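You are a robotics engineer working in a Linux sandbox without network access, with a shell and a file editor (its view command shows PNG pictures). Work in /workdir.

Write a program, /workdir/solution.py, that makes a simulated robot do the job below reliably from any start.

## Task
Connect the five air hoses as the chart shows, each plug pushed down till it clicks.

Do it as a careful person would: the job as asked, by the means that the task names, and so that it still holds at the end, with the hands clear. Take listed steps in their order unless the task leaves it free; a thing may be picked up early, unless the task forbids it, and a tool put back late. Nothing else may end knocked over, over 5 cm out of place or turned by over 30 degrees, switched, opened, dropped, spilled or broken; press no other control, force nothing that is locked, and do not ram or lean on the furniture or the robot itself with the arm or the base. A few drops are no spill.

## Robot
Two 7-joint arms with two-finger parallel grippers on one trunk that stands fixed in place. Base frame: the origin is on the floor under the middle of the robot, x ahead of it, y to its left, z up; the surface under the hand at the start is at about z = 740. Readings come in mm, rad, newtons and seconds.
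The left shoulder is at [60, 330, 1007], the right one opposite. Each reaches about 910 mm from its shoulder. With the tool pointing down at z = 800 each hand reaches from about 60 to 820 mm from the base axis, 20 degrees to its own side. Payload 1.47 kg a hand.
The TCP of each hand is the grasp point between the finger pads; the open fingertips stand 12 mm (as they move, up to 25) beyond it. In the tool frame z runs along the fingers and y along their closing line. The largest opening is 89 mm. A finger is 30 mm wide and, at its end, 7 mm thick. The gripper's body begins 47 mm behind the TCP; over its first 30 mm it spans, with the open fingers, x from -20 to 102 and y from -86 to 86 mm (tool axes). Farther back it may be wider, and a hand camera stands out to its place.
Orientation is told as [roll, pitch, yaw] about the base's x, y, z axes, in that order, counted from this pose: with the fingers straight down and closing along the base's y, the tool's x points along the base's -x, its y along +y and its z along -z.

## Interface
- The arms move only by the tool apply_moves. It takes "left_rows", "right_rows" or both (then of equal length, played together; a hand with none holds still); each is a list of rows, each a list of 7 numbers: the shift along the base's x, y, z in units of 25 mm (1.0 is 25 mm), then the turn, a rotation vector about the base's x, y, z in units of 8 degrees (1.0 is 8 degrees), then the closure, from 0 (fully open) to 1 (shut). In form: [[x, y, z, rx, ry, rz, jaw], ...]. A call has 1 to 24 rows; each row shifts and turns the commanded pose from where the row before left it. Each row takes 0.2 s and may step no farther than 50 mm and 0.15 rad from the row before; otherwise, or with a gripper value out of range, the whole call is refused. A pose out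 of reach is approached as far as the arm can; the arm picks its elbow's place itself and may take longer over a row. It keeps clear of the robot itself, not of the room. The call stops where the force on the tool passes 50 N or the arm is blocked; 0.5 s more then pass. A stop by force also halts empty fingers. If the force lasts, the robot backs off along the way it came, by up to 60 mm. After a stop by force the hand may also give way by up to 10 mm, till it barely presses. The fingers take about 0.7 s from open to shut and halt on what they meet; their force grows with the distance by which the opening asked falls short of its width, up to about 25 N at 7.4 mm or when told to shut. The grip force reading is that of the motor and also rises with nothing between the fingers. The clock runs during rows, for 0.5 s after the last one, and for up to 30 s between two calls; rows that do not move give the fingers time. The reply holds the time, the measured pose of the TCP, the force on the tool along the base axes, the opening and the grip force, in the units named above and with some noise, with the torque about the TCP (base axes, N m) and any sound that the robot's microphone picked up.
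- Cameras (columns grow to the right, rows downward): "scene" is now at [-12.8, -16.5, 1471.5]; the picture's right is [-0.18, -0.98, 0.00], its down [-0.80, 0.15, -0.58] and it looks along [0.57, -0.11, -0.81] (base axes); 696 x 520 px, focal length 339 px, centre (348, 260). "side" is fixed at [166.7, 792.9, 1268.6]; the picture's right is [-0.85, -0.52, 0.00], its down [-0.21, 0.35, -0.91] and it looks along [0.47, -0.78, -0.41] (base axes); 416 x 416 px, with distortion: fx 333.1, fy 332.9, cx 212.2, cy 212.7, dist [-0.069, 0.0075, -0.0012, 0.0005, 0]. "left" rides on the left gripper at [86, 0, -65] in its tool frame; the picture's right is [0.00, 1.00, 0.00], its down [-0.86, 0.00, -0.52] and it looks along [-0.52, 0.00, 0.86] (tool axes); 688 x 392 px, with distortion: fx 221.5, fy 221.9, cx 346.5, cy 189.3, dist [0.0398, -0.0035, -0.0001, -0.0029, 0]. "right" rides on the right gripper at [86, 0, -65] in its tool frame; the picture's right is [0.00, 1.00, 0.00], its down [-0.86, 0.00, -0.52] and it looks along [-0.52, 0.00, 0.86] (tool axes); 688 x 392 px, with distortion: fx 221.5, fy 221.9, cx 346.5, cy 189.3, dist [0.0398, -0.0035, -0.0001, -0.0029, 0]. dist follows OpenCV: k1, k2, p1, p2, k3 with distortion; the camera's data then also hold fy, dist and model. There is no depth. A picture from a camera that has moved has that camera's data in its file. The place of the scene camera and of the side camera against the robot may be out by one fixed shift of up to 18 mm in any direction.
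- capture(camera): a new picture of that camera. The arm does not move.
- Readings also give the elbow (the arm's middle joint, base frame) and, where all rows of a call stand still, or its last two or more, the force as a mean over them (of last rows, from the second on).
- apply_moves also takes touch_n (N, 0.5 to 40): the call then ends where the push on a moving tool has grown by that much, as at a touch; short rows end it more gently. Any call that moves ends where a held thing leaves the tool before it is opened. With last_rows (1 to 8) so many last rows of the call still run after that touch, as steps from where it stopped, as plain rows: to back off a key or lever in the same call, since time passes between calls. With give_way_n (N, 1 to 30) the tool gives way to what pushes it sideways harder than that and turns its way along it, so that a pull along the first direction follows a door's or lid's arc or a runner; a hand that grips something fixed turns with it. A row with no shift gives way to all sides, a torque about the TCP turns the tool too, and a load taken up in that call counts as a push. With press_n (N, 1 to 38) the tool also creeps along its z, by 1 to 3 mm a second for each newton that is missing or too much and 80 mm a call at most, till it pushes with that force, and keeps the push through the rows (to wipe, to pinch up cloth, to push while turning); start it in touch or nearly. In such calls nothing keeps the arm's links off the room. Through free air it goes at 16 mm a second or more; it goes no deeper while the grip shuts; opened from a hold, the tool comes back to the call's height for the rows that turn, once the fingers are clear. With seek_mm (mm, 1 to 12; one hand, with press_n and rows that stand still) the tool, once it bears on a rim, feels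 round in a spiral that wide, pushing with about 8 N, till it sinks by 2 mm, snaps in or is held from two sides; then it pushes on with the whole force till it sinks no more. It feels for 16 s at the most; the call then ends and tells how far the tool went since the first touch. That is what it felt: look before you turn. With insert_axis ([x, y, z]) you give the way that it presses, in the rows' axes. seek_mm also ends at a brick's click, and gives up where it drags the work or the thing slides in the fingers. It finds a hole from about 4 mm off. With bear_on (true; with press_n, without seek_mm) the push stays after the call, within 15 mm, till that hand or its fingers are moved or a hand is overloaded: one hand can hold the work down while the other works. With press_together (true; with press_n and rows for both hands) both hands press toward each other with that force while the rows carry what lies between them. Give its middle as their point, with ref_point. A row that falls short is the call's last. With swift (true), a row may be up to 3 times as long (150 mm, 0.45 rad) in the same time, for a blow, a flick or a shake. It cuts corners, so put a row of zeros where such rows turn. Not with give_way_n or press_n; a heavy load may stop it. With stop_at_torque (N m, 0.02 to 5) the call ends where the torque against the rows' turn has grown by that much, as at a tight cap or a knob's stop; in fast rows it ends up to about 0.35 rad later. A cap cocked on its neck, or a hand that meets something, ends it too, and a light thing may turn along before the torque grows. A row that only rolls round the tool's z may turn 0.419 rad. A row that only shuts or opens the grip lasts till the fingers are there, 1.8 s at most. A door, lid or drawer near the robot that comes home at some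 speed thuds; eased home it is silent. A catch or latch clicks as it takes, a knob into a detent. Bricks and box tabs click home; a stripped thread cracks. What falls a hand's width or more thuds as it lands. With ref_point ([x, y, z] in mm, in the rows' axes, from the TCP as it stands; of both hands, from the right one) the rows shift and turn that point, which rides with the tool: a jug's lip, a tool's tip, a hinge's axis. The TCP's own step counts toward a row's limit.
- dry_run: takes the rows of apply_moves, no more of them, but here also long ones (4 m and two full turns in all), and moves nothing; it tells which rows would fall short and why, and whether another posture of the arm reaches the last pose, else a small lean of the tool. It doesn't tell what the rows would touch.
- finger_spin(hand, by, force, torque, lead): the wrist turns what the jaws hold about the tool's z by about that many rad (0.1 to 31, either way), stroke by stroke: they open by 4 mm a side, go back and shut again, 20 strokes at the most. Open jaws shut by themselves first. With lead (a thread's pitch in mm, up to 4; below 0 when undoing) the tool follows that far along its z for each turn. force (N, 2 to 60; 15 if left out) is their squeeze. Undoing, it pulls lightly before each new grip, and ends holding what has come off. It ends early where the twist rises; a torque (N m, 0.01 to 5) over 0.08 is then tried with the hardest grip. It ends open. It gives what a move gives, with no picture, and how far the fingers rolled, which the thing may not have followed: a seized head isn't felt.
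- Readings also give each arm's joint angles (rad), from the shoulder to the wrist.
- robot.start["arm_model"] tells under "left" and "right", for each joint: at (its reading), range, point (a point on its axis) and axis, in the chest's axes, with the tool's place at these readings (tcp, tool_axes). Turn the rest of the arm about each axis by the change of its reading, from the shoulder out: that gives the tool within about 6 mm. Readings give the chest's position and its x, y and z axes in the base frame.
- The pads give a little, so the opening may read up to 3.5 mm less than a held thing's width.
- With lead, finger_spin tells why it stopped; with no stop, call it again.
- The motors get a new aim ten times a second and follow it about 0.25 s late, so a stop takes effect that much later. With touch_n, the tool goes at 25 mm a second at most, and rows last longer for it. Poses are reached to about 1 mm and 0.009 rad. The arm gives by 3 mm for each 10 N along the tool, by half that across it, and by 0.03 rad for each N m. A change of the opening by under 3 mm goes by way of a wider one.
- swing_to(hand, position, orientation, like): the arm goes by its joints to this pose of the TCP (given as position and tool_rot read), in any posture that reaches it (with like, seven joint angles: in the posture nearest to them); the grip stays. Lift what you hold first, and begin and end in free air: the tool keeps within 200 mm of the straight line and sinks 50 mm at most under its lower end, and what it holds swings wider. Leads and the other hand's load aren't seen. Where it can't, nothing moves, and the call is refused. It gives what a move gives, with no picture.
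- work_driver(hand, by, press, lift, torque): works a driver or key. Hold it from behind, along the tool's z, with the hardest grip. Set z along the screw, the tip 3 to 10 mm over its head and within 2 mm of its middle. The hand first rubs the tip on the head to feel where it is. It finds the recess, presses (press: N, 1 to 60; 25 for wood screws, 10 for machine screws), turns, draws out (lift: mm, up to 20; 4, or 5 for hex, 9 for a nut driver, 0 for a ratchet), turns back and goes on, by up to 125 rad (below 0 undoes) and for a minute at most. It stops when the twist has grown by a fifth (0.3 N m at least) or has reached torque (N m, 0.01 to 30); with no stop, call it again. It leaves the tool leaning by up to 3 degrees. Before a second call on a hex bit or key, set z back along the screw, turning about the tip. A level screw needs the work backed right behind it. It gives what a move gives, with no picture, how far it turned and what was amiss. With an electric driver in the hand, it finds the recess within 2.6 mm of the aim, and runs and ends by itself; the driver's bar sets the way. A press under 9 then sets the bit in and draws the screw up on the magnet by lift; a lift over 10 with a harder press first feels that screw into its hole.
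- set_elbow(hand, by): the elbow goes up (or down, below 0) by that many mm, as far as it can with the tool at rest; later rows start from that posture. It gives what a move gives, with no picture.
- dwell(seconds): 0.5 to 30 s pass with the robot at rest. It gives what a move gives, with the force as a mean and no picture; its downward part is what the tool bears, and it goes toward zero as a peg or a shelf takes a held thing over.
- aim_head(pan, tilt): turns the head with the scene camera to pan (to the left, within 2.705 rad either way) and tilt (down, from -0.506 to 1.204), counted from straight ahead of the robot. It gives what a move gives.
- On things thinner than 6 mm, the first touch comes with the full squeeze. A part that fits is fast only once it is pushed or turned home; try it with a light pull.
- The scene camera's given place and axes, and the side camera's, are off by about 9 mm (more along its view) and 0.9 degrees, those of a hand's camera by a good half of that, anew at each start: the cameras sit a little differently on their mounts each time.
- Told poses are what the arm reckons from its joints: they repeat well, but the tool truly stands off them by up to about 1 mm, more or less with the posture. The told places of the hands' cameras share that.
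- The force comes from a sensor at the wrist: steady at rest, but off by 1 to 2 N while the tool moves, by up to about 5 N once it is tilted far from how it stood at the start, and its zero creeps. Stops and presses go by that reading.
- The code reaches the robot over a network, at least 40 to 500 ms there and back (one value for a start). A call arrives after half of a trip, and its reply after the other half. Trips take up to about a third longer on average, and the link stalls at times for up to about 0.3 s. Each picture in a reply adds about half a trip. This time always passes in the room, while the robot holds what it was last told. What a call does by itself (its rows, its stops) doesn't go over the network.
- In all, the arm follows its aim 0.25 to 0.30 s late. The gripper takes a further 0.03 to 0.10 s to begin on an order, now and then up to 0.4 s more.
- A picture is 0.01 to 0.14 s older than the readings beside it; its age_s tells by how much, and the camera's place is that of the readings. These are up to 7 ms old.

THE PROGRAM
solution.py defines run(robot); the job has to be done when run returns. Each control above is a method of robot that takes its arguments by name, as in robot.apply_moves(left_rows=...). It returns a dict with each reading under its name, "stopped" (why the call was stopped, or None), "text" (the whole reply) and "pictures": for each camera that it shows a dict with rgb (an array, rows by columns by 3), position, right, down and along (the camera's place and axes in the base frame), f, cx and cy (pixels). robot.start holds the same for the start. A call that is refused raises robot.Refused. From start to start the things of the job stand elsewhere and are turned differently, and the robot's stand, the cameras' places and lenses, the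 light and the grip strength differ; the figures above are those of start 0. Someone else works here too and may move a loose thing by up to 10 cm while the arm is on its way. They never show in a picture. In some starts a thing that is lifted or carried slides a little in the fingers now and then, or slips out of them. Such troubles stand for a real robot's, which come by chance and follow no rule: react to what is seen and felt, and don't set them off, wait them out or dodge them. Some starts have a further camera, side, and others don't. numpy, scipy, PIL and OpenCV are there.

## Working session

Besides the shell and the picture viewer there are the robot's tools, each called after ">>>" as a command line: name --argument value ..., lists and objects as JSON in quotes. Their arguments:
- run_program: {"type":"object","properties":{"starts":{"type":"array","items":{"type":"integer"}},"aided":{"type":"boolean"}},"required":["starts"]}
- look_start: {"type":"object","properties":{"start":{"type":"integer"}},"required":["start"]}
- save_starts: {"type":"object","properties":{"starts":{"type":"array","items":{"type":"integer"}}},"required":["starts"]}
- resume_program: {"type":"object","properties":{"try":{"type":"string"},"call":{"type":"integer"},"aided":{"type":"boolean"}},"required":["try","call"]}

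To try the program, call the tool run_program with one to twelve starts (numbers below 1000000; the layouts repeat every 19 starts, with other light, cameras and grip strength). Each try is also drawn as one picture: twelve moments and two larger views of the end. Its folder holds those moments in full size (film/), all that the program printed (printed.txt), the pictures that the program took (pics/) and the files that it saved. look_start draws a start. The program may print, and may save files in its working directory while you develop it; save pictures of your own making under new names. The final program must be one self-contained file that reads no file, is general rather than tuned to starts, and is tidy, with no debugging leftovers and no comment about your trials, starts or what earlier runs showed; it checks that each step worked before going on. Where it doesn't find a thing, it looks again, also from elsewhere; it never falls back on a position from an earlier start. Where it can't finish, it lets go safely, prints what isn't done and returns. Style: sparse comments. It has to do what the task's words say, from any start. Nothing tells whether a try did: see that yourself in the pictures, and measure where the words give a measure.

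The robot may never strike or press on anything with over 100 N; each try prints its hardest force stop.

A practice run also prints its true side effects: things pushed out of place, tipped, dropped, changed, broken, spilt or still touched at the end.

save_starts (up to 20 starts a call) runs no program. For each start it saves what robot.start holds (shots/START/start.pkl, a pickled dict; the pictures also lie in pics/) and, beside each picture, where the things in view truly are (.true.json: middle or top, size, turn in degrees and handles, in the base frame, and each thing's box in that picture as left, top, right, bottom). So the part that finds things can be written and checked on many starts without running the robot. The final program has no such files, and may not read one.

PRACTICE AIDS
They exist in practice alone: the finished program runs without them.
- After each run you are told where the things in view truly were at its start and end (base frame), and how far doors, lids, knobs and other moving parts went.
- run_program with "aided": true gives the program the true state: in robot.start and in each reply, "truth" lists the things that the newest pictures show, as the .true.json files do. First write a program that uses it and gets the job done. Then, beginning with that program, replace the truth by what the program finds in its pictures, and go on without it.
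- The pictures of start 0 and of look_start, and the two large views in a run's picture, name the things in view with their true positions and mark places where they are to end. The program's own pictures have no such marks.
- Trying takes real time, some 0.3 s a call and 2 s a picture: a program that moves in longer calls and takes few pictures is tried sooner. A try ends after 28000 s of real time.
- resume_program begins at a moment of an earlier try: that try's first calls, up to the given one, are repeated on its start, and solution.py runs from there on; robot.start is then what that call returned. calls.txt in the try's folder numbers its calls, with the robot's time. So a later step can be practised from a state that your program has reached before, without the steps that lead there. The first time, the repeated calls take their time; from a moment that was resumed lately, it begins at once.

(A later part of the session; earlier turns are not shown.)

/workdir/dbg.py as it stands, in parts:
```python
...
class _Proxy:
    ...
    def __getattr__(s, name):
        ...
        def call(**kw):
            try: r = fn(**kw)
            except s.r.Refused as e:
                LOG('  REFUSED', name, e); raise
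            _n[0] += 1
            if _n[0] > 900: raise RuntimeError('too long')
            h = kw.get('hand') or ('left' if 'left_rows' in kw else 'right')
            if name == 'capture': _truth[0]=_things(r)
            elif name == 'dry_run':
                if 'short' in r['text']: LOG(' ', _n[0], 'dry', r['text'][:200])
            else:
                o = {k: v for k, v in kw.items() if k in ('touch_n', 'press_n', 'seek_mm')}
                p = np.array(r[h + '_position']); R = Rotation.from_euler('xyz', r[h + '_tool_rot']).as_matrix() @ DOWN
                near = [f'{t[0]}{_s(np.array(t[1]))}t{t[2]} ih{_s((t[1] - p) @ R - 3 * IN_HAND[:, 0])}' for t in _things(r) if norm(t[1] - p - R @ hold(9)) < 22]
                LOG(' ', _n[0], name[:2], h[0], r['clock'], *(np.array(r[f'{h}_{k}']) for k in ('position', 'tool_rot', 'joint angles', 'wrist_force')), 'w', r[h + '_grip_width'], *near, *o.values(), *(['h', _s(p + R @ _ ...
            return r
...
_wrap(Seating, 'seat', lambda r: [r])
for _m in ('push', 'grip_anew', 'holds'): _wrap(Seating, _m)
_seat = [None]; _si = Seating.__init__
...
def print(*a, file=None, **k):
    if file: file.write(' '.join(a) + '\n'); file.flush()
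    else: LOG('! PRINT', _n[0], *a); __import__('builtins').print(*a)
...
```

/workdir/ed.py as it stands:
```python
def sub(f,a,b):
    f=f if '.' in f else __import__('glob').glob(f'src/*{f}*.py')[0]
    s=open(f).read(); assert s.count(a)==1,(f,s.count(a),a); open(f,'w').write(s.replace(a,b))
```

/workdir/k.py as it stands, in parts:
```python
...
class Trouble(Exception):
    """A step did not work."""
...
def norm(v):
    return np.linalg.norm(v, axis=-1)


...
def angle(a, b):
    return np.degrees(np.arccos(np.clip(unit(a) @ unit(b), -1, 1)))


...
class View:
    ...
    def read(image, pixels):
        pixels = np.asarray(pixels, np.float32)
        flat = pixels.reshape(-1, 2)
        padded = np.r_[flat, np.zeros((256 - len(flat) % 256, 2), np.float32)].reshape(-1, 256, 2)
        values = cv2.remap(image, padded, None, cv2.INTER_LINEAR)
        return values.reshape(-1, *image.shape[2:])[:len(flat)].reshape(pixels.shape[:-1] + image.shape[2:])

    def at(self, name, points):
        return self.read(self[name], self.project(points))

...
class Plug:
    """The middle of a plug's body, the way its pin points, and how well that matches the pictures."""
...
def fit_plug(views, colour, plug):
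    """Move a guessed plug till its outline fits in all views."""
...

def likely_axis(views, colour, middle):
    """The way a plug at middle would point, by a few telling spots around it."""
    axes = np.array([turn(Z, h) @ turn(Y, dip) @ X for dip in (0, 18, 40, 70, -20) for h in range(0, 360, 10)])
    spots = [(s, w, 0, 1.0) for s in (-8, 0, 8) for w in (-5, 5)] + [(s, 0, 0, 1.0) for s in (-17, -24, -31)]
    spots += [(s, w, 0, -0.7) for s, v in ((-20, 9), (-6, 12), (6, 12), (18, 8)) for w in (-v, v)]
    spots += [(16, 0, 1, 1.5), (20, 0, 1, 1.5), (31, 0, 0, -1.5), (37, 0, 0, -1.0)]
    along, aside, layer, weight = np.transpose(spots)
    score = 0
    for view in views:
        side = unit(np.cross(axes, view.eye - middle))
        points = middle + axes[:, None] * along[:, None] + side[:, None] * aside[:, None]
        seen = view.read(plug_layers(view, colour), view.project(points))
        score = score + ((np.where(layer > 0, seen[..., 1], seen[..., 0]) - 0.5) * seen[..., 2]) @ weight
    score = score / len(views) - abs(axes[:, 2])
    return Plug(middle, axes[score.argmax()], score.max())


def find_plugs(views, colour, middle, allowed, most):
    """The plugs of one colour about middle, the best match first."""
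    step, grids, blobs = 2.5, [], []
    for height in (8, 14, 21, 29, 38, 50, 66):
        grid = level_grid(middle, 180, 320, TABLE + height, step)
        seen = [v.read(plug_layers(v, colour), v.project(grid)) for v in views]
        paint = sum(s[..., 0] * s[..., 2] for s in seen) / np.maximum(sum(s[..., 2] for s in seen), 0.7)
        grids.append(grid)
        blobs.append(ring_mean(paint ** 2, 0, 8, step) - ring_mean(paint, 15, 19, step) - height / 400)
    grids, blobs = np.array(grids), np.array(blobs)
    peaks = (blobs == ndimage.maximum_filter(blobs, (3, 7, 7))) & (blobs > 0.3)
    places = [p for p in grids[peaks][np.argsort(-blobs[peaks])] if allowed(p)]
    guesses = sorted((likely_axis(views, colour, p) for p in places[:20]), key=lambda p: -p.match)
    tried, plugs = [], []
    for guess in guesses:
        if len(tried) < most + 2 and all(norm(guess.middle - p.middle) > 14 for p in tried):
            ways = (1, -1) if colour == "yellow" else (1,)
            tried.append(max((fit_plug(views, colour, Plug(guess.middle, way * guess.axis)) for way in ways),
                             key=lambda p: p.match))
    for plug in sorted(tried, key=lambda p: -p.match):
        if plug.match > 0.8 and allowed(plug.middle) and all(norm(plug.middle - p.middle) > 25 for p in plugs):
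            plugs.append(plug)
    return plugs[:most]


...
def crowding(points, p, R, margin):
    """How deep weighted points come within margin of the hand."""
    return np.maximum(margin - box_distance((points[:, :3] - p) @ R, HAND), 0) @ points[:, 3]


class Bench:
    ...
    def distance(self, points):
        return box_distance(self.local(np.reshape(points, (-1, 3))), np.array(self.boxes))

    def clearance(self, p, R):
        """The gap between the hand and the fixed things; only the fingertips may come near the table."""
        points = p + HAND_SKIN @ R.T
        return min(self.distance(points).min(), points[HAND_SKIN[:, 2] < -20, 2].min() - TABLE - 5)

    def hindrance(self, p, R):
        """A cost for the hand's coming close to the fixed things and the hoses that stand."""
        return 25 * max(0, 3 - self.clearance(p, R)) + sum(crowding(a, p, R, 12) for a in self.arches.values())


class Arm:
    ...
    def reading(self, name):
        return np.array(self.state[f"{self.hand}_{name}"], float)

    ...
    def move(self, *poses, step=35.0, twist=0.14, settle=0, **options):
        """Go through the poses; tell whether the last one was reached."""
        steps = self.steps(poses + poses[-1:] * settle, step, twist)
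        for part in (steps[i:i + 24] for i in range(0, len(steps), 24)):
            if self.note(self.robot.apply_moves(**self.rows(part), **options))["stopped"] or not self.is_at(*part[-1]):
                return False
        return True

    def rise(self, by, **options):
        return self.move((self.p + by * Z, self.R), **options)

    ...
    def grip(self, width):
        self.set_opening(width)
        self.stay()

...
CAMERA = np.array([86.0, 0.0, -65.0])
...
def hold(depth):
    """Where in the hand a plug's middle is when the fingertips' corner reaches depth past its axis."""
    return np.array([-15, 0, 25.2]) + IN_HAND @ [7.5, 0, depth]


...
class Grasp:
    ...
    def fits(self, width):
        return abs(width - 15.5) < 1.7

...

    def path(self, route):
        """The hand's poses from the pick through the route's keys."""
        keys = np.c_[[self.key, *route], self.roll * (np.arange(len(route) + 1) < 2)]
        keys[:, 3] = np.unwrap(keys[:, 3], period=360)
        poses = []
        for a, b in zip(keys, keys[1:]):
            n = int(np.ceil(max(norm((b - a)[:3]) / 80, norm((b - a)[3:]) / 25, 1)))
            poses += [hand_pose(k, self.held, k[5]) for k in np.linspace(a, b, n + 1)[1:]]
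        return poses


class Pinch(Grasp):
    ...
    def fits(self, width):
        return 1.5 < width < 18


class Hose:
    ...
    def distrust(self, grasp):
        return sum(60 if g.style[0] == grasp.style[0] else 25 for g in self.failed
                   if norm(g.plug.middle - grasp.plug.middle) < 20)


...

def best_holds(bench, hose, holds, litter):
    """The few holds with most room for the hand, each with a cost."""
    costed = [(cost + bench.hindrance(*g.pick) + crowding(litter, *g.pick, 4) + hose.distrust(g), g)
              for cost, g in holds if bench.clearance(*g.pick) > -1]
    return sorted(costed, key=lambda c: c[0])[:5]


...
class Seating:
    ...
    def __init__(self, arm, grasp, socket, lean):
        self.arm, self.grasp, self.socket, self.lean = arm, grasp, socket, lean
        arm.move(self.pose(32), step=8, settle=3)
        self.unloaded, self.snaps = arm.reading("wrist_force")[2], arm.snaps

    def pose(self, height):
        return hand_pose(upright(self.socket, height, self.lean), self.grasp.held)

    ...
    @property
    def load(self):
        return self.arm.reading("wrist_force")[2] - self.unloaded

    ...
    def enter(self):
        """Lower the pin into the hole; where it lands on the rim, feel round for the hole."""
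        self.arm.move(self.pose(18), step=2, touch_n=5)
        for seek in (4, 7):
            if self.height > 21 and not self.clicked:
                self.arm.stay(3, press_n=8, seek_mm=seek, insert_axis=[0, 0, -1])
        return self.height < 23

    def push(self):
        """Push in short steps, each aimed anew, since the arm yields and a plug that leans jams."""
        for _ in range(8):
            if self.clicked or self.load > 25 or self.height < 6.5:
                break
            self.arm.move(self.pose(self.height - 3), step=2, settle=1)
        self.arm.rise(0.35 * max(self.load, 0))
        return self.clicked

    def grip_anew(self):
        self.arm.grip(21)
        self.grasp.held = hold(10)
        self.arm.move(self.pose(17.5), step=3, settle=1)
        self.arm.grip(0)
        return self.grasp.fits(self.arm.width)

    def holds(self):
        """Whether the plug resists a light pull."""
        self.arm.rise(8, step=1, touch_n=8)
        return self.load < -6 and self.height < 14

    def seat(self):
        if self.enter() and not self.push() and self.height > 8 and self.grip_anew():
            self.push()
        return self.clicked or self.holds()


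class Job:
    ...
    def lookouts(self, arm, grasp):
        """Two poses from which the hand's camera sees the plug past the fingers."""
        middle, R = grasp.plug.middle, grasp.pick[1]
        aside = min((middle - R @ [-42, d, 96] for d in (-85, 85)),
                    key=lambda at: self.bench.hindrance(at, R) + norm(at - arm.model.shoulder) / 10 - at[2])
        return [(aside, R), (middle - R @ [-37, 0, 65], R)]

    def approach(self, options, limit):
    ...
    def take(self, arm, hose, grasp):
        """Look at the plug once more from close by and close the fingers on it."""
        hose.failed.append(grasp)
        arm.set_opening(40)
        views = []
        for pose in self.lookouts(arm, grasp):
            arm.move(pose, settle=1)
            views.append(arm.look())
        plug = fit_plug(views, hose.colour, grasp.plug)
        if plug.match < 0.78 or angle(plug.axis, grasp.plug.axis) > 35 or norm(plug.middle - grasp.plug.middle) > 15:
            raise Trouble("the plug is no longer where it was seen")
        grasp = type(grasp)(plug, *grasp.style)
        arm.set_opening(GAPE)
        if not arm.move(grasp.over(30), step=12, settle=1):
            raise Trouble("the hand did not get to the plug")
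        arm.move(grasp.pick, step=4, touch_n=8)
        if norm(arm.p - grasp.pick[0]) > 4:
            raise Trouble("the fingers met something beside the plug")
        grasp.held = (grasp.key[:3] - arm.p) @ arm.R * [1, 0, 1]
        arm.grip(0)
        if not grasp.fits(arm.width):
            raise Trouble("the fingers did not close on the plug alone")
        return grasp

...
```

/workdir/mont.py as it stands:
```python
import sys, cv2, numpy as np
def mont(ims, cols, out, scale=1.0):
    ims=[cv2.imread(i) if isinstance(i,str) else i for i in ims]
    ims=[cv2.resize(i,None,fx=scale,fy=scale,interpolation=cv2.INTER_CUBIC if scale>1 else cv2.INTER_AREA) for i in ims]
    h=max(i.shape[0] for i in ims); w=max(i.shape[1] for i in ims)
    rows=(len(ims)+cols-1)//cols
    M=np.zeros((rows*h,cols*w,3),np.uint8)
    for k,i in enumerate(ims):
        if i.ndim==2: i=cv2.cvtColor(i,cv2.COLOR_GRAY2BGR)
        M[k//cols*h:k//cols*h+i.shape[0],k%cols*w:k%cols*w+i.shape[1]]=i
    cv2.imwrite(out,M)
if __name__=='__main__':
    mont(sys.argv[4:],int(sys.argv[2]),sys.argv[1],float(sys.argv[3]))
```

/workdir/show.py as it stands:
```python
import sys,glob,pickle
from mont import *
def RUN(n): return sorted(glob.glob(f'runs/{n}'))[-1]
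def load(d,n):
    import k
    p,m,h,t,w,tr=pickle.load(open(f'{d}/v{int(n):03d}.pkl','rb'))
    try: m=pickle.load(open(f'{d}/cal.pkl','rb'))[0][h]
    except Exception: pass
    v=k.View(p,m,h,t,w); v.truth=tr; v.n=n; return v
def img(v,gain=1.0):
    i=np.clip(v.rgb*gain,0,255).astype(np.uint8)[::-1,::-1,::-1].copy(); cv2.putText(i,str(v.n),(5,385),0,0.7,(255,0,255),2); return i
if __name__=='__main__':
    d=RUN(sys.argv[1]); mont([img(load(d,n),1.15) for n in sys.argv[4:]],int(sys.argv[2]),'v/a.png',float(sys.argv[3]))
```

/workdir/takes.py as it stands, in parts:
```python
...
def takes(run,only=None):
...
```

```bash
cd /workdir && ./L 10 382 146 163 | cut -c1-190; echo; ./L 10 393 120 139 | cut -c1-190; echo; ./L 10 387 820 830 | cut -c1-190
```

```text
146 ap l [458.2,-17.1,764.1] F[-0.2,-0.4,0.0] w 27.10 y[476.0,-16.0,749.0]t85 ih[-8.2,-0.3,19.9] 8
147 ap l [458.3,-17.4,764.2] F[0.0,-0.3,0.0] w 16.10 y[476.0,-17.0,749.0]t85 ih[-8.4,0.5,19.8]
< take Plug([483.5,-17.7,750.8] way -7 dip -9 m 0.89) err 8 held [-3.6,-0.0,26.1]
148 ap l [549.1,150.3,847.1] F[-0.5,0.2,0.4] w 15.60 y[555.0,136.0,829.0]t174 ih[-8.6,-0.5,20.2]
149 ap l [729.2,50.0,830.8] F[-0.6,0.1,0.3] w 15.60 y[746.0,44.0,816.0]t177 ih[-8.6,-0.0,19.6]
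150 ap l [721.0,51.9,822.6] F[0.6,-0.3,1.3] w 15.60 y[738.0,45.0,808.0]t176 ih[-9.0,-0.7,19.7] h [0.2,-0.4,32.6] T [20.0,30.0,0.0]
> seat 150
151 ap l [722.3,51.5,815.8] F[1.4,-0.8,3.5] w 15.60 y[739.0,45.0,801.0]t176 ih[-8.3,-0.3,19.7] 5 h [1.6,-1.1,26.0] T [0.0,-40.0,10.0]  TOUCH
152 ap l [725.0,54.9,808.1] F[-1.1,-3.0,7.5] w 16.10 y[742.0,48.0,794.0]t169 ih[-9.1,-0.4,19.4] 8 4 h [4.2,2.1,18.3] T [-130.0,10.0,-20.0]
> push 152
153 ap l [723.5,53.4,808.1] F[2.9,-2.0,8.7] w 16.10 y[740.0,47.0,794.0]t169 ih[-8.6,-0.4,19.0] h [2.8,1.1,18.3] T [-60.0,-210.0,30.0]
154 ap l [722.1,52.5,807.4] F[3.5,-2.7,9.9] w 15.60 y[739.0,46.0,793.0]t169 ih[-8.8,-0.4,19.5] h [1.3,0.2,17.5] T [-50.0,-390.0,60.0]
155 ap l [721.4,52.1,806.9] F[4.8,-1.4,12.4] w 15.60 y[738.0,46.0,793.0]t168 ih[-8.9,-0.0,18.8] h [0.5,-0.3,16.8] T [130.0,-380.0,150.0]
156 ap l [721.8,53.1,806.0] F[3.5,-0.7,14.2] w 15.60 y[739.0,47.0,792.0]t169 ih[-9.2,0.1,19.2] h [1.1,0.8,16.1] T [-300.0,-190.0,-110.0]
157 ap l [721.4,51.8,804.8] F[3.6,-0.6,16.0] w 15.60 y[738.0,45.0,791.0]t169 ih[-9.0,-0.6,18.9] h [0.5,-0.7,14.9] T [190.0,-470.0,200.0]
158 ap l [721.2,51.7,803.2] F[3.9,-1.9,17.3] w 15.60 y[738.0,45.0,791.0]t169 ih[-10.1,-0.6,17.6] h [0.3,-0.6,13.2] T [140.0,-570.0,180.0]
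159 ap l [721.5,52.3,801.4] F[4.0,-3.6,19.1] w 15.60 y[739.0,46.0,790.0]t168 ih[-11.1,0.1,17.2] h [0.5,-0.1,11.3] T [-80.0,-380.0,50.0]
160 ap l [720.1,52.9,795.6] F[-0.6,-0.2,3.3] w 15.60 y[740.0,46.0,795.0]t166 ih[-19.0,0.3,9.4] h [-0.87,0.75,5.44] T [30.0,-60.0,30.0]  the force on the tool passed its limit at 50 N (the re
161 ap l [719.7,53.1,796.0] F[0.2,-0.4,2.1] w 15.60 y[739.0,46.0,796.0]t166 ih[-18.9,-0.1,8.6] h [-1.29,0.96,5.82] T [50.0,-30.0,40.0]
> holds 161
162 ap l [720.1,53.0,803.5] F[0.2,-0.2,0.0] w 15.60 y[740.0,45.0,803.0]t166 ih[-19.4,-0.8,9.5] 8 h [-0.9,0.9,13.3] T [40.0,30.0,10.0]
< seat False
> put_back 162
163 ap l [720.0,53.1,823.3] F[-0.3,-0.1,-0.2] w 15.60 y[740.0,45.0,823.0]t166 ih[-19.6,-0.8,9.4] h [-1.0,1.0,33.1] T [30.0,-50.0,20.0]

120 ap r [681.0,-123.5,820.9] F[0.3,-0.1,-0.4] w 16.00 g[690.0,-107.0,798.0]t3 ih[-5.0,0.4,26.9] h [0.3,0.7,32.7] T [30.0,90.0,120.0]
> seat 120
121 ap r [680.4,-124.6,810.8] F[0.4,-0.1,0.2] w 16.00 g[689.0,-108.0,789.0]t3 ih[-5.3,0.8,26.0] 5 h [-0.2,-0.4,22.7] T [60.0,80.0,120.0]  TOUCH
122 ap r [682.8,-128.0,807.2] F[2.3,1.2,6.0] w 15.60 g[691.0,-113.0,788.0]t16 ih[-5.1,0.4,23.0] 8 4 h [2.3,-3.5,19.5] T [170.0,-50.0,110.0]
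> push 122
123 ap r [682.4,-127.8,807.2] F[2.6,-1.6,9.2] w 15.60 g[691.0,-113.0,788.0]t17 ih[-5.5,0.1,22.9] h [2.0,-3.7,19.1] T [110.0,-80.0,100.0]
124 ap r [682.4,-125.3,806.8] F[3.0,-3.7,11.8] w 15.60 g[691.0,-111.0,788.0]t20 ih[-5.4,-0.2,22.3] h [1.9,-1.3,18.6] T [70.0,-90.0,90.0]
125 ap r [681.7,-123.9,806.2] F[4.5,-2.7,13.5] w 16.00 g[690.0,-110.0,788.0]t22 ih[-5.2,-0.0,21.6] h [1.4,0.1,18.1] T [110.0,-190.0,70.0]
126 ap r [681.4,-122.5,805.7] F[5.1,-1.6,16.2] w 16.00 g[690.0,-108.0,787.0]t24 ih[-5.5,-0.3,22.4] h [0.8,1.8,17.7] T [150.0,-210.0,80.0]
127 ap r [680.8,-122.1,805.1] F[5.4,0.4,18.7] w 16.00 g[689.0,-108.0,787.0]t26 ih[-5.2,-0.1,21.6] h [0.2,2.3,17.2] T [230.0,-240.0,80.0]
128 ap r [680.9,-121.3,804.4] F[4.9,2.3,20.0] w 15.60 g[689.0,-107.0,787.0]t29 ih[-5.9,0.0,21.0] h [0.2,2.9,16.2] T [310.0,-140.0,140.0]
129 ap r [680.4,-121.3,803.2] F[5.1,4.8,22.6] w 15.60 g[688.0,-107.0,786.0]t32 ih[-5.8,0.5,20.7] h [-0.2,2.9,15.1] T [380.0,-160.0,140.0]
130 ap r [680.4,-121.3,800.7] F[4.2,7.1,23.0] w 15.60 g[688.0,-107.0,785.0]t38 ih[-6.5,0.4,19.5] h [-0.3,3.0,12.7] T [440.0,-130.0,140.0]
131 ap r [678.2,-124.3,800.5] F[5.0,5.0,14.7] w 15.60 g[686.0,-110.0,785.0]t39 ih[-7.0,0.3,19.3] h [-2.6,-0.2,12.2] T [280.0,-60.0,140.0]
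> grip_anew 131
132 ap r [677.9,-124.8,800.6] F[0.3,-0.4,-0.2] w 20.90 g[681.0,-121.0,789.0]t12 ih[0.5,-0.9,9.9] h [-2.9,-0.7,12.2] T [50.0,90.0,120.0]
133 ap r [681.3,-128.3,792.0] F[-3.0,-8.8,6.1] w 21.70 h [-5.0,-14.4,5.3] T [-120.0,120.0,80.0]
134 ap r [680.7,-127.8,794.0] F[-7.5,-9.5,10.2] w 15.60 g[682.0,-125.0,789.0]t10 ih[-1.68,0.26,3.35] h [-5.8,-13.9,7.2] T [-190.0,230.0,100.0]
> push 134
135 ap r [680.8,-127.6,794.0] F[-28.5,-25.6,23.7] w 15.60 g[682.0,-125.0,789.0]t10 ih[-1.49,0.25,3.24] h [-5.7,-13.7,7.2] T [-620.0,830.0,150.0]
136 ap r [681.3,-126.9,795.0] F[-2.0,-0.2,4.1] w 15.60 g[683.0,-124.0,790.0]t10 ih[-1.9,-0.05,3.5] h [-5.2,-12.9,8.3] T [100.0,160.0,140.0]  the force on the tool passed its limit at 56 N (t
137 ap r [688.4,-117.6,795.4] F[-3.2,-4.6,9.7] w 15.60 g[690.0,-115.0,791.0]t12 ih[-1.81,-0.06,2.84] h [2.4,-3.2,9.1] T [-60.0,210.0,140.0]
138 ap r [688.4,-117.2,795.4] F[-1.5,-7.0,12.4] w 15.60 g[690.0,-114.0,791.0]t12 ih[-2.21,0.25,3.12] h [2.5,-2.7,9.3] T [-70.0,220.0,180.0]
139 ap r [688.7,-116.9,795.2] F[-0.1,-8.4,15.1] w 15.60 g[690.0,-114.0,791.0]t12 ih[-2.0,0.34,2.73] h [2.6,-2.4,9.0] T [-70.0,180.0,170.0]

820 ap l [592.1,94.5,813.0] F[2.1,-2.3,-1.1] w 39.20
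822 ap l [596.4,109.5,797.6] F[1.9,-2.0,-1.2] w 26.30
823 ap l [595.6,110.4,766.7] F[2.2,-2.5,-0.6] w 26.30 r[601.0,133.0,748.0]t90 ih[-4.3,-1.7,27.1] 8
824 ap l [595.6,110.4,766.9] F[1.5,-2.5,-0.5] w 15.50 r[603.0,133.0,748.0]t90 ih[-4.1,0.5,27.8]
< take Plug([602.9,132.3,749.3] way 73 dip 1 m 0.98) err 2 held [-3.2,0.0,26.3]
825 ap l [657.8,44.7,839.8] F[-4.3,-4.6,0.9] w 15.50 r[673.0,39.0,816.0]t15 ih[-2.3,-0.2,26.3]
826 ap l [691.6,33.3,837.4] F[-16.2,-1.2,8.5] w 15.90 r[702.0,29.0,815.0]t41 ih[-0.7,0.1,22.5]  the force on the tool passed its limit at 57 N (the readings are from after the stop)
> put_back 826
827 ap l [695.9,36.2,855.1] F[-2.5,-3.9,-0.1] w 15.90 r[707.0,31.0,832.0]t38 ih[-0.9,-0.6,23.6]
828 ap l [596.7,112.9,811.3] F[1.7,-2.5,-1.2] w 15.90 r[602.0,132.0,796.0]t117 ih[-0.8,-0.5,22.5]
829 ap l [595.8,110.3,787.4] F[1.5,-2.1,-1.0] w 15.90 r[602.0,131.0,774.0]t123 ih[-0.7,-0.2,22.9]
830 ap l [596.2,110.6,769.9] F[1.9,-1.7,1.2] w 15.90 r[602.0,131.0,756.0]t122 ih[-1.4,-0.5,22.8] 6
! PRINT 830 red hose: the plug did not get to its socket
```

```bash
cd /workdir && ./S 10 382 100 200 170; ls runs/010_start382 | grep -E 'v1[34]' | tr '\n' ' '; for r in runs/00[789]_start* runs/010_start*; do grep -H '^< take' $r/log.txt | awk '{for(i=1;i<=NF;i++) if($i=="err" && $(i+1)>4) print}' | cut -c1-120; done
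```

```text
< take (534,175,749 w86 d-2 m.98) err 2
! PRINT 108 yellow hose: the plug slipped out of the fingers
< find_ends (525,-140,748 w-149 d6 m.98) err 1
NOPLAN 2.27 208.00
PLAN l Pinch (-4, 0) (525,-140,748 w-149 d6 m.98) cost 61.38 61.38 [[482,-11,789,-175,57],[482,-11,785,-175,57]]
> shift 121 yellow['yellow', '4']
< take (525,-140,749 w-149 d11 m.96) err 1
< find_ends (484,-17,749 w-8 d-4 m.90) err 8 (617,-23,774 w-153 d6 m.81) err 28
PLAN l Grasp (0, 10) (484,-17,749 w-8 d-4 m.90) cost 93.67 129.50 [[438,124,820,2,57],[603,144,826,160,90],[745,44,811,160,90]]
! PRINT 140 INJECT miss yellow['yellow', '4']
< take (483,-17,750 w-7 d-9 m.89) err 8
> seat 150
< seat False
> put_back 162
! PRINT 166 yellow hose: the plug did not click
< find_ends (473,-14,749 w-4 d13 m.90) err 8
PLAN l Grasp (0, 0) (473,-14,749 w-4 d13 m.90) cost 93.99 93.99 [[508,-26,820,-4,57],[603,-6,826,130,90],[745,44,811,130,90]]
! PRINT 179 INJECT drop yellow['yellow', '4']
< take (474,-13,750 w-3 d10 m.89) err 9
! PRINT 191 yellow hose: the plug slipped out of the fingers
< find_ends (410,25,753 w96 d26 m.96) err 5 (486,-15,749 w175 d-3 m.92) err 2
v135.pkl v138.pkl v142.pkl v144.pkl runs/007_start11/log.txt:< take Plug([477.4,182.5,769.5] way -6 dip -27 m 0.81) err 19 held [-0.2,-0.0,15.1]
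runs/010_start380/log.txt:< take Plug([458.6,-52.3,747.7] way 95 dip -1 m 0.97) err 5 held [-4.7,0.0,27.9]
runs/010_start380/log.txt:< take Plug([565.6,-96.6,750.9] way 74 dip -0 m 0.90) err 5 held [-5.6,-0.0,27.3]
runs/010_start380/log.txt:< take Plug([561.6,-97.2,748.9] way 73 dip 11 m 0.89) err 5 held [-1.7,0.0,26.6]
runs/010_start380/log.txt:< take Plug([608.4,-491.8,747.5] way -47 dip -0 m 0.97) err 5 held [-5.0,0.0,27.5]
runs/010_start382/log.txt:< take Plug([483.5,-17.7,750.8] way -7 dip -9 m 0.89) err 8 held [-3.6,-0.0,26.1]
runs/010_start382/log.txt:< take Plug([474.6,-13.7,750.3] way -3 dip 10 m 0.89) err 9 held [-1.4,0.0,25.0]
runs/010_start382/log.txt:< take Plug([631.5,47.4,755.9] way -155 dip 38 m 0.93) err 5 held [0.9,-0.0,16.5]
```

```bash
cd /workdir && python3 show.py 010_start382 2 1 135 138 142 144
```

```text
(no output)
```

View /workdir/v/a.png

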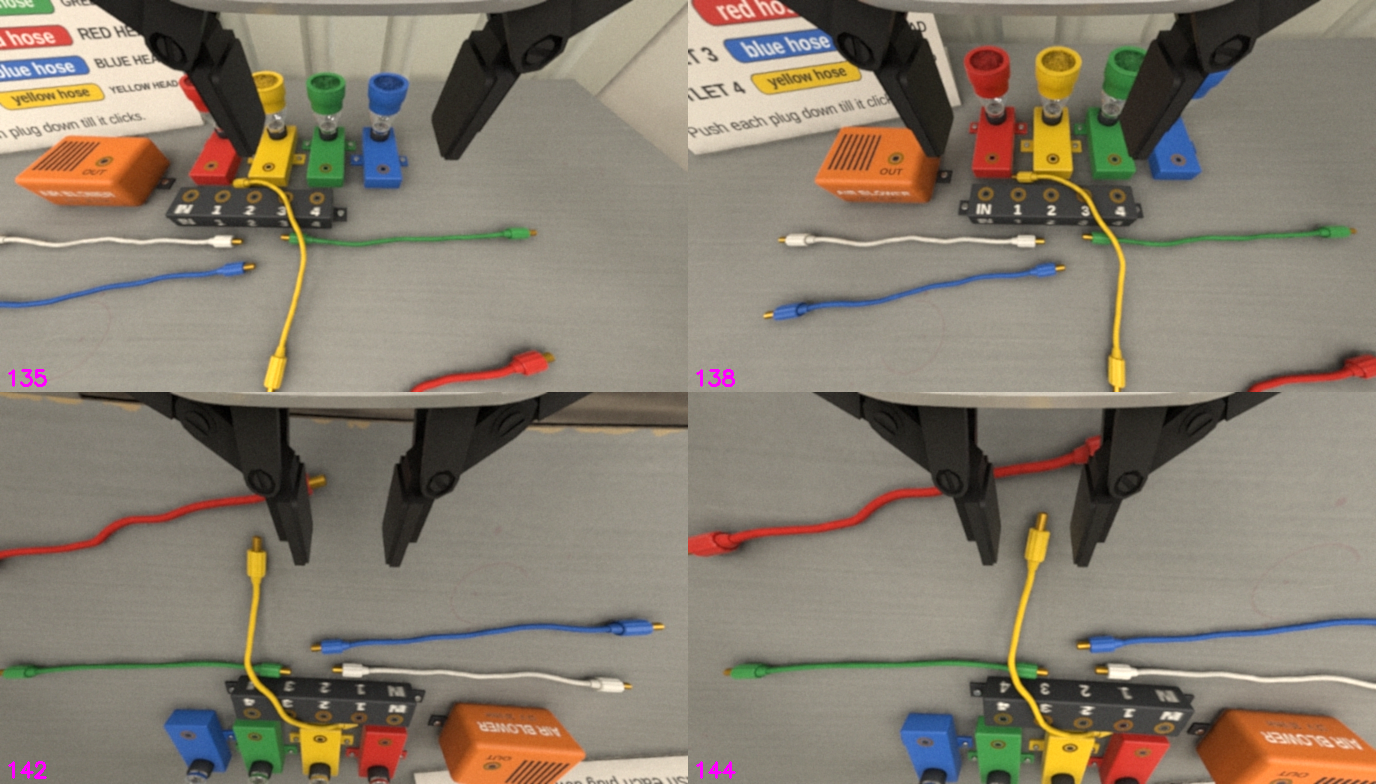

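```bash
cd /workdir && cp -r src src_v4 && cat > /tmp/e1.py <<'E'
from ed import sub
sub('f_plug', '''def likely_axis(''', '''def fits(views, colour, guess):
    """Fits of a plug, the best first; a yellow one, whose pin looks like its hose, is tried both ways round."""
    ways = (1, -1) if colour == "yellow" else (1,)
    return sorted((fit_plug(views, colour, Plug(guess.middle, w * guess.axis)) for w in ways), key=lambda p: -p.match)


def likely_axis(''')
sub('f_plug', '''            ways = (1, -1) if colour == "yellow" else (1,)
            tried.append(max((fit_plug(views, colour, Plug(guess.middle, way * guess.axis)) for way in ways),
                             key=lambda p: p.match))
''', '''            found = fits(views, colour, guess)
            tried.append(found[0] if found[-1].match else found[-1])
''')
sub('j_job', '''        plug = fit_plug(views, hose.colour, grasp.plug)
''', '''        plug = fits(views, hose.colour, grasp.plug)[0]
''')
sub('j_job', '''            raise Trouble("the plug is no longer where it was seen")''', '''            hose.near = grasp.plug.middle
            raise Trouble("the plug does not lie as it was seen")''')
sub('g_bench', '''    def clearance(''', '''    def hides(self, point, eye):
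        return self.distance(np.linspace(point, eye, 20)).min() < 0

    def clearance(''')
sub('i_plan', '''    def path(self, route):''', '''    def lookout(self, aside=0):
        """A pose from which the hand's camera sees the plug between the fingers, or past them."""
        R = self.pick[1]
        return self.plug.middle - R @ ([-42, 85 * aside, 96] if aside else [-37, 0, 65]), R

    def path(self, route):''')
sub('i_plan', '''def best_holds(''', '''def blindness(bench, grasp, aside=0):
    p, R = grasp.lookout(aside)
    return 150 * bench.hides(grasp.plug.middle, p + R @ CAMERA)


def best_holds(''')
sub('i_plan', '''    costed = [(cost + bench.hindrance(*g.pick) + crowding(litter, *g.pick, 4) + hose.distrust(g), g)
''', '''    costed = [(cost + bench.hindrance(*g.pick) + crowding(litter, *g.pick, 4) + blindness(bench, g) + hose.distrust(g), g)
''')
sub('j_job', '''        """Two poses from which the hand's camera sees the plug past the fingers."""
        middle, R = grasp.plug.middle, grasp.pick[1]
        aside = min((middle - R @ [-42, d, 96] for d in (-85, 85)),
                    key=lambda at: self.bench.hindrance(at, R) + norm(at - arm.model.shoulder) / 10 - at[2])
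        return [(aside, R), (middle - R @ [-37, 0, 65], R)]
''', '''        def cost(aside):
            p, R = grasp.lookout(aside)
            stretch = norm(p - arm.model.shoulder) / 10
            return self.bench.hindrance(p, R) + blindness(self.bench, grasp, aside) + stretch - p[2]

        return [grasp.lookout(min(-1, 1, key=cost)), grasp.lookout()]
''')
sub('i_seat', '''        for _ in range(8):
            if self.clicked or self.load > 25 or self.height < 6.5:
                break
            self.arm.move(self.pose(self.height - 3), step=2, settle=1)
        self.arm.rise(0.35 * max(self.load, 0))
        return self.clicked

    def grip_anew(self):
        self.arm.grip(21)
        self.grasp.held = hold(10)
        self.arm.move(self.pose(17.5), step=3, settle=1)
        self.arm.grip(0)
        return self.grasp.fits(self.arm.width)
''', '''        for _ in range(8):
            if self.clicked or norm(self.force) > 25 or self.height < 6.5:
                break
            self.arm.move(self.pose(self.height - 3), step=2, settle=1)
        self.arm.rise(0.35 * max(self.force[2], 0))
''')
sub('i_seat', '''    def load(self):
        return self.arm.reading("wrist_force")[2] - self.unloaded''', '''    def force(self):
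        return self.arm.reading("wrist_force") - self.unloaded''')
sub('i_seat', '''arm.reading("wrist_force")[2], arm.snaps''', '''arm.reading("wrist_force"), arm.snaps''')
sub('i_seat', '''return self.load < -6 and''', '''return self.force[2] < -6 and''')
sub('i_seat', '''        if self.enter() and not self.push() and self.height > 8 and self.grip_anew():
            self.push()''', '''        if self.enter():
            self.push()''')
sub('dbg.py', "('push', 'grip_anew', 'holds')", "('push', 'holds')")
sub('dbg.py', "_n[0] > 900", "_n[0] > 1200")
E
PYTHONPATH=. python3 /tmp/e1.py && ./build.sh && cat seats.py t6.py takes.py ends.py
```

```text
import re,sys,glob,numpy as np
from ast import literal_eval as E
allv=len(sys.argv)>2
N=0;C={};F=[]
for d in sorted(glob.glob(f'runs/{int(sys.argv[1]):03d}_*')):
    n=int(d.split('start')[1]); Ls=open(d+'/log.txt').read().split('\n')
    for i,l in enumerate(Ls):
        if l.startswith('PLAN'): st=re.search(r'(\(.*?\))',l)[1].replace(' ','')
        if l.startswith('> seat'):
            out=[];j=i-1; fm=0
            while not Ls[j].startswith('< seat'):
                x=Ls[j]; j+=1
                if x.startswith('>'): 
                    if 'seat' not in x: out.append('|'+x[2])
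                    continue
                A=re.findall(r'\[[^\]]*\]',x); f=E(A[3]); h=re.search(r' h (\[[^\]]*\])',x); t=re.search(r'\]t(\d+)',x); fm=max(fm,f[2])
                out.append(f"{'~' if re.search(r' 8 [47] ',x) else ''}{E(h[1])[2] if h else -1:.0f}:{f[2]:.0f}N{'t'+t[1] if t else ''}{'S' if 'snap' in x else ''}")
            s=' '.join(out); N+=1; key=('seek' if '~' in s else 'direct','regrip' if '|g' in s else '',Ls[j][7:]); C[key]=C.get(key,0)+1; F.append(fm)
            if allv or '|g' in s or '|h' in s: print(n,l.split()[2],st,s,Ls[j][7:])
print(N,C,np.percentile(F,[50,90,100]))
import k,time,sys
from lay import *
from mont import *
np.set_printoptions(precision=0,suppress=True,linewidth=200)
class Rb:
    class Refused(Exception): pass
k.Arm.go=lambda s,*a: True; k.Arm.can_follow=lambda s,p: True
ims=[]
for n in map(int,sys.argv[1:] or range(19)):
    rb=Rb(); rb.start=pickle.load(open(f'shots/{n}/start.pkl','rb'))
    J=k.Job(rb); b=J.bench=k.Bench(sockets(n)); T,E=layout(n)
    H=k.in_order([k.Hose(c,c,str(i+1)) for i,c in enumerate(['green','red','blue','yellow'])]+[k.Hose('white','blower','IN')],b)
    im,px=canvas(n,b); line=f'{n:2d}'; t=time.time()
    for i,h in enumerate(H):
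        pts=[np.linspace(E[o.colour][0].middle+20*E[o.colour][0].axis,E[o.colour][1].middle+20*E[o.colour][1].axis,230)-3*k.Z for o in H[i+1:]]
        lit=np.concatenate(pts+[np.zeros((0,3))]); lit=np.c_[lit,np.full(len(lit),3.)]
        P=sorted(k.plans(b,h,E[h.colour],lit),key=lambda p:p[0])
        if J.approach(P,120) is None:
            S=list(k.shifts(b,h,E[h.colour],lit)); arm,g,r,near=J.approach(S,1e9); line+=f' SHIFT {arm.hand[0]}{g.style} {min(s[0] for s in S):.0f}'
            cv2.line(im,px(E[h.colour][0].middle),px(E[h.colour][1].middle),(0,0,0),2)
            w=k.unit((r[-1][:3]-near)*[1,1,0]); near[2]=748; E[h.colour]=[k.Plug(near+150*w,w),k.Plug(near-150*w,-w)]
            P=sorted(k.plans(b,h,E[h.colour],lit),key=lambda p:p[0])
        try:
            arm,g,r,tail=J.approach(P,1e9); c=next(p[0] for p in P if p[2] is r)
            line+=f' | {h.colour[0]} {arm.hand[0]} {P[0][0]:3.0f}/{c:3.0f} L{r[-1][3]%360:.0f} T{k.heading(tail-r[-1][:3])%360:.0f}'
            cv2.line(im,px(E[h.colour][0].middle),px(E[h.colour][1].middle),BGR[h.colour],2)
            cv2.polylines(im,[np.array([px(x[:3]) for x in r])],False,BGR[h.colour],1); cv2.circle(im,px(tail),4,BGR[h.colour],-1)
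            h.open.pop(0)
            pl=k.Plug(tail+7*k.Z,k.turn(k.Z,k.heading(tail-r[-1][:3]))@k.turn(k.Y,30)@k.X)
            P=list(k.plans(b,h,[pl],lit[:0])); arm,g,r,tail=J.approach(P,1e9); c=next(p[0] for p in P if p[2] is r)
            line+=f' {arm.hand[0]}{c:3.0f}'
        except TypeError as e: line+=f' | {h.colour[0]} FAIL {len(P)}'
        b.arches[h]=k.arch(*(b.sockets[s] for s in h.sockets))
    print(line,f'{time.time()-t:.0f}s',flush=True); im[:,-1]=0; im[-1]=0; ims.append(im)
mont(ims,4,'v/a.png')
import re,sys,glob,pickle,numpy as np,k
from show import *
from ast import literal_eval as E
def takes(run,only=None):
  for d in sorted(glob.glob(f'runs/{int(run):03d}_*')):
    n=int(d.split('start')[1]); Ls=open(d+'/log.txt').read().split('\n')
    for i,l in enumerate(Ls):
        m=re.match(r'PLAN (\w+) (\w+) (\(.*?\)) Plug\((\[.*?\]) way (\S+) dip (\S+)',l)
        if not m: continue
        ax=k.turn(k.Z,float(m[5]))@k.turn(k.Y,float(m[6]))@k.X
        pl=k.Plug(np.array(E(m[4]))-3*ax,ax)
        rest=Ls[i+1:i+14]; t=[x for x in rest if x.startswith('> take')]
        if not t: continue
        col=re.search(r'take \d+ (\w+)',t[0])[1]
        if only and col not in only: continue
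        ns=[int(x.split()[0]) for x in rest if 'LOOK' in x][:2]
        res=next((x for x in rest if x.startswith(('< take','! PRINT'))),'')
        yield d,n,col,m[2],E(m[3]),pl,ns,'ok' if res[:1]=='<' else res.split('hose: ')[-1][4:20]
if __name__=='__main__':
    errs={}
    for d,n,col,kind,style,pl,ns,res in takes(sys.argv[1],sys.argv[2:]):
        vs=[load(d,x) for x in ns]; f=k.fit_plug(vs,col,pl)
        T=[t for t in vs[1].truth if t[0]==col[0]]
        t=min(T,key=lambda t:k.norm(t[1]-f.middle)) if T else (0,[0,0,0],0)
        e=f.middle+3*f.axis-t[1]; dip=np.degrees(np.arcsin(-f.axis[2]))
        b=k.Bench(pickle.load(open(d+'/cal.pkl','rb'))[1]); g=getattr(k,kind)(f,*style); c=b.clearance(*g.pick)
        errs.setdefault(col,[]).append((k.norm(e),f.match))
        if res!='ok' or k.norm(e)>3.5 or c<9: print(n,ns[1],col[0],kind[0],style,'err',e.round().astype(int),f'dip {dip:.0f}/{90-t[2]} m {f.match:.2f} clr {c:.0f}',res)
    for c,e in errs.items(): print(c,np.percentile(np.array(e)[:,0],[50,90,100]).round(1),np.percentile(np.array(e)[:,1],[0,10,50]).round(2))
import re,sys,glob
for d in sorted(glob.glob(f'runs/{int(sys.argv[1]):03d}_*')):
    t=open(d+'/log.txt').read()
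    print(d[9:],'shifts',t.count('> shift'),'thuds',t.count('thud'),'refused',t.count('REFUSED'),t.strip().split('\n')[-1][4:],[l[8:].replace(' hose: the','') for l in t.split('\n') if l.startswith('! PRINT')])
```

```bash
cd /workdir && cat > t11.py <<'E'
from takes import *
out=[]
for run in (7,8,9,10):
    for d,n,col,kind,style,pl,ns,res in takes(run,['yellow']):
        if len(ns)<2: continue
        vs=[load(d,x) for x in ns]; F=k.fits(vs,col,pl)
        rev=k.angle(F[0].axis,pl.axis)>90
        out.append(F[0].match-F[1].match)
        if rev or out[-1]<0.05: print(run,n,ns,kind,'REV' if rev else '',round(F[0].match,2),round(F[1].match,2),res)
print(len(out),np.percentile(out,[0,10,50]))
# force norms before click
import re
M=[]
for d in glob.glob('runs/00[89]_*'):
    Ls=open(d+'/log.txt').read().split('\n')
    for i,l in enumerate(Ls):
        if l.startswith('> seat'):
            f0=np.array(E(re.findall(r'\[[^\]]*\]',Ls[i-1])[3])); j=i+1; m=0
            while not Ls[j].startswith('< seat') and 'snap' not in Ls[j]:
                if not Ls[j].startswith('>'): m=max(m,k.norm(np.array(E(re.findall(r'\[[^\]]*\]',Ls[j])[3]))-f0))
                j+=1
            M.append(m)
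print(np.percentile(M,[50,90,99,100]))
E
python3 t11.py
```

```text
7 10 [93, 95] Pinch  0.0 0.0 fingers met some
7 10 [109, 111] Grasp  0.0 0.0 ok
7 10 [254, 256] Grasp  0.0 0.0 fingers met some
7 11 [82, 84] Pinch REV 0.86 0.76 ok
7 2 [118, 120] Grasp REV 0.67 0.0 fingers met some
7 2 [134, 136] Pinch  0.0 0.0 fingers did not 
7 2 [151, 153] Pinch REV 0.97 0.8 fingers did not 
7 3 [112, 114] Grasp  0.0 0.0 plug is no longe
7 5 [112, 114] Grasp  0.0 0.0 fingers did not 
7 5 [151, 153] Grasp  0.0 0.0 fingers did not 
7 9 [113, 115] Pinch  0.0 0.0 fingers met some
9 204 [89, 91] Pinch  0.97 0.94 ok
10 382 [142, 144] Grasp REV 0.97 0.88 INT 140 INJECT m
10 382 [181, 183] Grasp REV 0.96 0.89 INT 179 INJECT d
10 382 [228, 230] Pinch  0.91 0.88 ok
10 382 [249, 251] Pinch  0.92 0.89 ok
10 382 [268, 270] Pinch  0.92 0.88 ok
10 382 [287, 289] Pinch  0.92 0.89 ok
10 382 [306, 308] Pinch  0.92 0.88 ok
10 382 [325, 327] Pinch  0.92 0.88 fingers met some
10 382 [341, 343] Pinch  0.91 0.88 ok
10 382 [783, 785] Grasp  0.78 0.75 plug is no longe
10 382 [797, 799] Pinch  0.92 0.89 ok
10 382 [848, 850] Grasp  0.92 0.89 fingers met some
10 382 [864, 866] Grasp  0.92 0.88 ok
133 [0.         0.0345404  0.10045803]
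[12.09628042 16.68592221 21.93606685 35.3243542 ]
```

```bash
cd /workdir && cat > /tmp/q.py <<'E'
import re,glob,numpy as np
from ast import literal_eval as E
for d in glob.glob('runs/00[89]_*'):
    Ls=open(d+'/log.txt').read().split('\n')
    for i,l in enumerate(Ls):
        if l.startswith('> seat'):
            f0=np.array(E(re.findall(r'\[[^\]]*\]',Ls[i-1])[3])); j=i+1; m=0
            while not Ls[j].startswith('< seat') and 'snap' not in Ls[j]:
                if not Ls[j].startswith('>'): m=max(m,np.linalg.norm(np.array(E(re.findall(r'\[[^\]]*\]',Ls[j])[3]))-f0))
                j+=1
            if m>20: print(d,l,m)
E
python3 /tmp/q.py; ./S 10 382 200 345 140 | grep -v NOPLAN | head -40
```

```text
runs/008_start10 > seat 91 35.324354204995736
runs/009_start201 > seat 324 23.626468208346335
runs/009_start196 > seat 336 20.80913261046697
PLAN r Grasp (0, 0) (410,25,753 w96 d26 m.96) cost 78.15 78.15 [[438,199,820,96,57],[603,144,826,150,90],[745,44,811,150,90]]
< take (412,24,748 w106 d1 m.98) err 1
> seat 213
< seat True
< find_ends (485,-14,750 w171 d-10 m.95) err 1
PLAN r Pinch (-4, 0) (485,-14,750 w171 d-10 m.95) cost 38.46 38.46 [[542,19,789,187,57],[542,19,784,187,57]]
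> shift 226 yellow['4']
< take (484,-15,750 w172 d-8 m.91) err 1
< find_ends (532,21,748 w-171 d-1 m.92) err 2
PLAN l Pinch (-4, 0) (532,21,748 w-171 d-1 m.92) cost 46.16 46.16 [[542,78,788,-190,57],[542,78,785,-190,57]]
> shift 247 yellow['4']
< take (532,21,748 w-171 d-1 m.92) err 2
< find_ends (534,78,748 w173 d-0 m.92) err 1
PLAN l Pinch (-4, 0) (534,78,748 w173 d-0 m.92) cost 38.40 38.40 [[542,19,788,187,57],[542,19,785,187,57]]
> shift 266 yellow['4']
< take (533,78,748 w174 d-1 m.92) err 1
< find_ends (536,18,748 w-173 d1 m.94) err 1
PLAN l Pinch (12, 0) (536,18,748 w-173 d1 m.94) cost 87.36 87.36 [[526,81,788,-190,57],[526,81,785,-190,57]]
> shift 285 yellow['4']
< take (535,19,748 w-173 d-1 m.92) err 1
< find_ends (535,76,748 w174 d-3 m.92) err 1
PLAN l Pinch (12, 0) (535,76,748 w174 d-3 m.92) cost 79.30 79.30 [[526,17,789,187,57],[526,17,786,187,57]]
> shift 304 yellow['4']
< take (535,76,747 w174 d-0 m.92) err 1
< find_ends (534,18,748 w-175 d2 m.93) err 1
PLAN l Pinch (-20, 0) (534,18,748 w-175 d2 m.93) cost 112.35 112.35 [[557,75,789,-190,57],[557,75,786,-190,57]]
> shift 323 yellow['4']
! PRINT 329 yellow hose: the fingers met something beside the plug
< find_ends (532,18,747 w-178 d0 m.92) err 1
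PLAN l Pinch (-4, 0) (532,18,747 w-178 d0 m.92) cost 156.39 156.39 [[542,78,788,-190,57],[542,78,785,-190,57]]
> shift 339 yellow['4']
```

```bash
cd /workdir && ./L 8 10 88 102 | cut -c1-170; ./S 10 382 216 250 140;  python3 show.py 010_start382 2 1 228 230
```

```text
88 ap r [548.8,-170.5,772.6] F[1.0,1.1,-0.1] w 26.40 y[532.0,-179.0,748.0]t90 ih[-1.5,0.6,28.5] 8
89 ap r [549.0,-170.6,772.6] F[0.9,1.1,0.2] w 16.00 y[532.0,-178.0,748.0]t90 ih[-1.9,1.5,28.3]
< take Plug([533.4,-179.1,750.8] way -151 dip 20 m 0.98) err 2 held [-0.7,-0.0,25.5]
90 ap r [662.3,-142.3,837.8] F[-0.8,-1.1,-0.7] w 16.00 y[680.0,-141.0,812.0]t20 ih[-2.3,1.3,28.8]
91 ap r [662.8,-141.8,824.7] F[-0.6,-1.0,-0.8] w 16.00 y[680.0,-141.0,799.0]t21 ih[-2.2,0.8,28.4] h [-0.0,0.1,31.5] T [110.0,-130.0,70.0]
> seat 91
92 ap r [663.6,-141.5,818.8] F[0.3,-1.6,0.4] w 16.00 y[680.0,-141.0,794.0]t23 ih[-1.8,0.6,27.2] 5 h [0.9,0.4,25.7] T [130.0,-150.0,80.0]  TOUCH
93 ap r [659.1,-144.0,808.6] F[2.0,-4.7,7.5] w 15.60 y[672.0,-144.0,788.0]t53 ih[-0.9,0.1,21.8] 8 4 h [-3.3,-2.1,15.7] T [20.0,-220.0,100.0]
> push 93
94 ap r [661.6,-142.0,806.5] F[-1.2,-6.3,10.9] w 16.00 y[673.0,-142.0,786.0]t59 ih[-0.1,-0.1,20.9] h [-1.2,0.0,13.4] T [-40.0,-70.0,110.0]
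95 ap r [663.5,-141.0,803.8] F[0.2,-4.6,10.3] w 15.60 y[675.0,-141.0,785.0]t65 ih[-1.1,-0.0,19.5] h [0.7,1.0,10.7] T [30.0,-70.0,100.0]
96 ap r [663.6,-140.8,802.6] F[2.5,-2.6,11.7] w 15.60 y[675.0,-141.0,784.0]t67 ih[-1.0,-0.3,19.3] h [0.9,1.3,9.5] T [70.0,-140.0,80.0]
97 ap r [663.7,-140.7,801.5] F[2.0,-2.0,13.3] w 15.60 y[675.0,-141.0,783.0]t69 ih[-0.9,-0.4,19.1] h [1.1,1.4,8.5] T [50.0,-140.0,80.0]
98 ap r [663.5,-140.6,801.5] F[3.2,-1.1,17.5] w 15.60 y[675.0,-141.0,783.0]t69 ih[-1.1,-0.4,19.3] h [0.9,1.3,8.5] T [130.0,-130.0,60.0]
99 ap r [663.6,-140.6,801.4] F[3.8,-0.3,20.7] w 15.60 y[675.0,-141.0,783.0]t70 ih[-1.1,-0.4,19.1] h [0.9,1.3,8.3] T [120.0,-220.0,30.0]
100 ap r [663.5,-140.7,801.4] F[3.2,0.8,24.6] w 15.60 y[675.0,-141.0,783.0]t70 ih[-1.2,-0.3,19.2] h [0.8,1.3,8.3] T [120.0,-200.0,20.0]
101 ap r [663.5,-140.7,801.4] F[4.3,1.6,28.1] w 15.60 y[675.0,-141.0,783.0]t70 ih[-1.2,-0.4,19.2] h [0.9,1.4,8.4] T [70.0,-200.0,30.0]
102 ap r [661.5,-141.8,801.5] F[6.6,2.9,14.1] w 15.60 y[673.0,-142.0,783.0]t70 ih[-1.3,-0.4,19.3] h [-1.3,0.3,8.3] T [120.0,-350.0,140.0]
> grip_anew 102
< seat True
< find_ends (485,-14,750 w171 d-10 m.95) err 1
NOPLAN 1.81 130
PLAN r Pinch (-4, 0) (485,-14,750 w171 d-10 m.95) cost 38.46 38.46 [[542,19,789,187,57],[542,19,784,187,57]]
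> shift 226 yellow['4']
< take (484,-15,750 w172 d-8 m.91) err 1
< find_ends (532,21,748 w-171 d-1 m.92) err 2
NOPLAN 9.00 208.00
PLAN l Pinch (-4, 0) (532,21,748 w-171 d-1 m.92) cost 46.16 46.16 [[542,78,788,-190,57],[542,78,785,-190,57]]
> shift 247 yellow['4']
```

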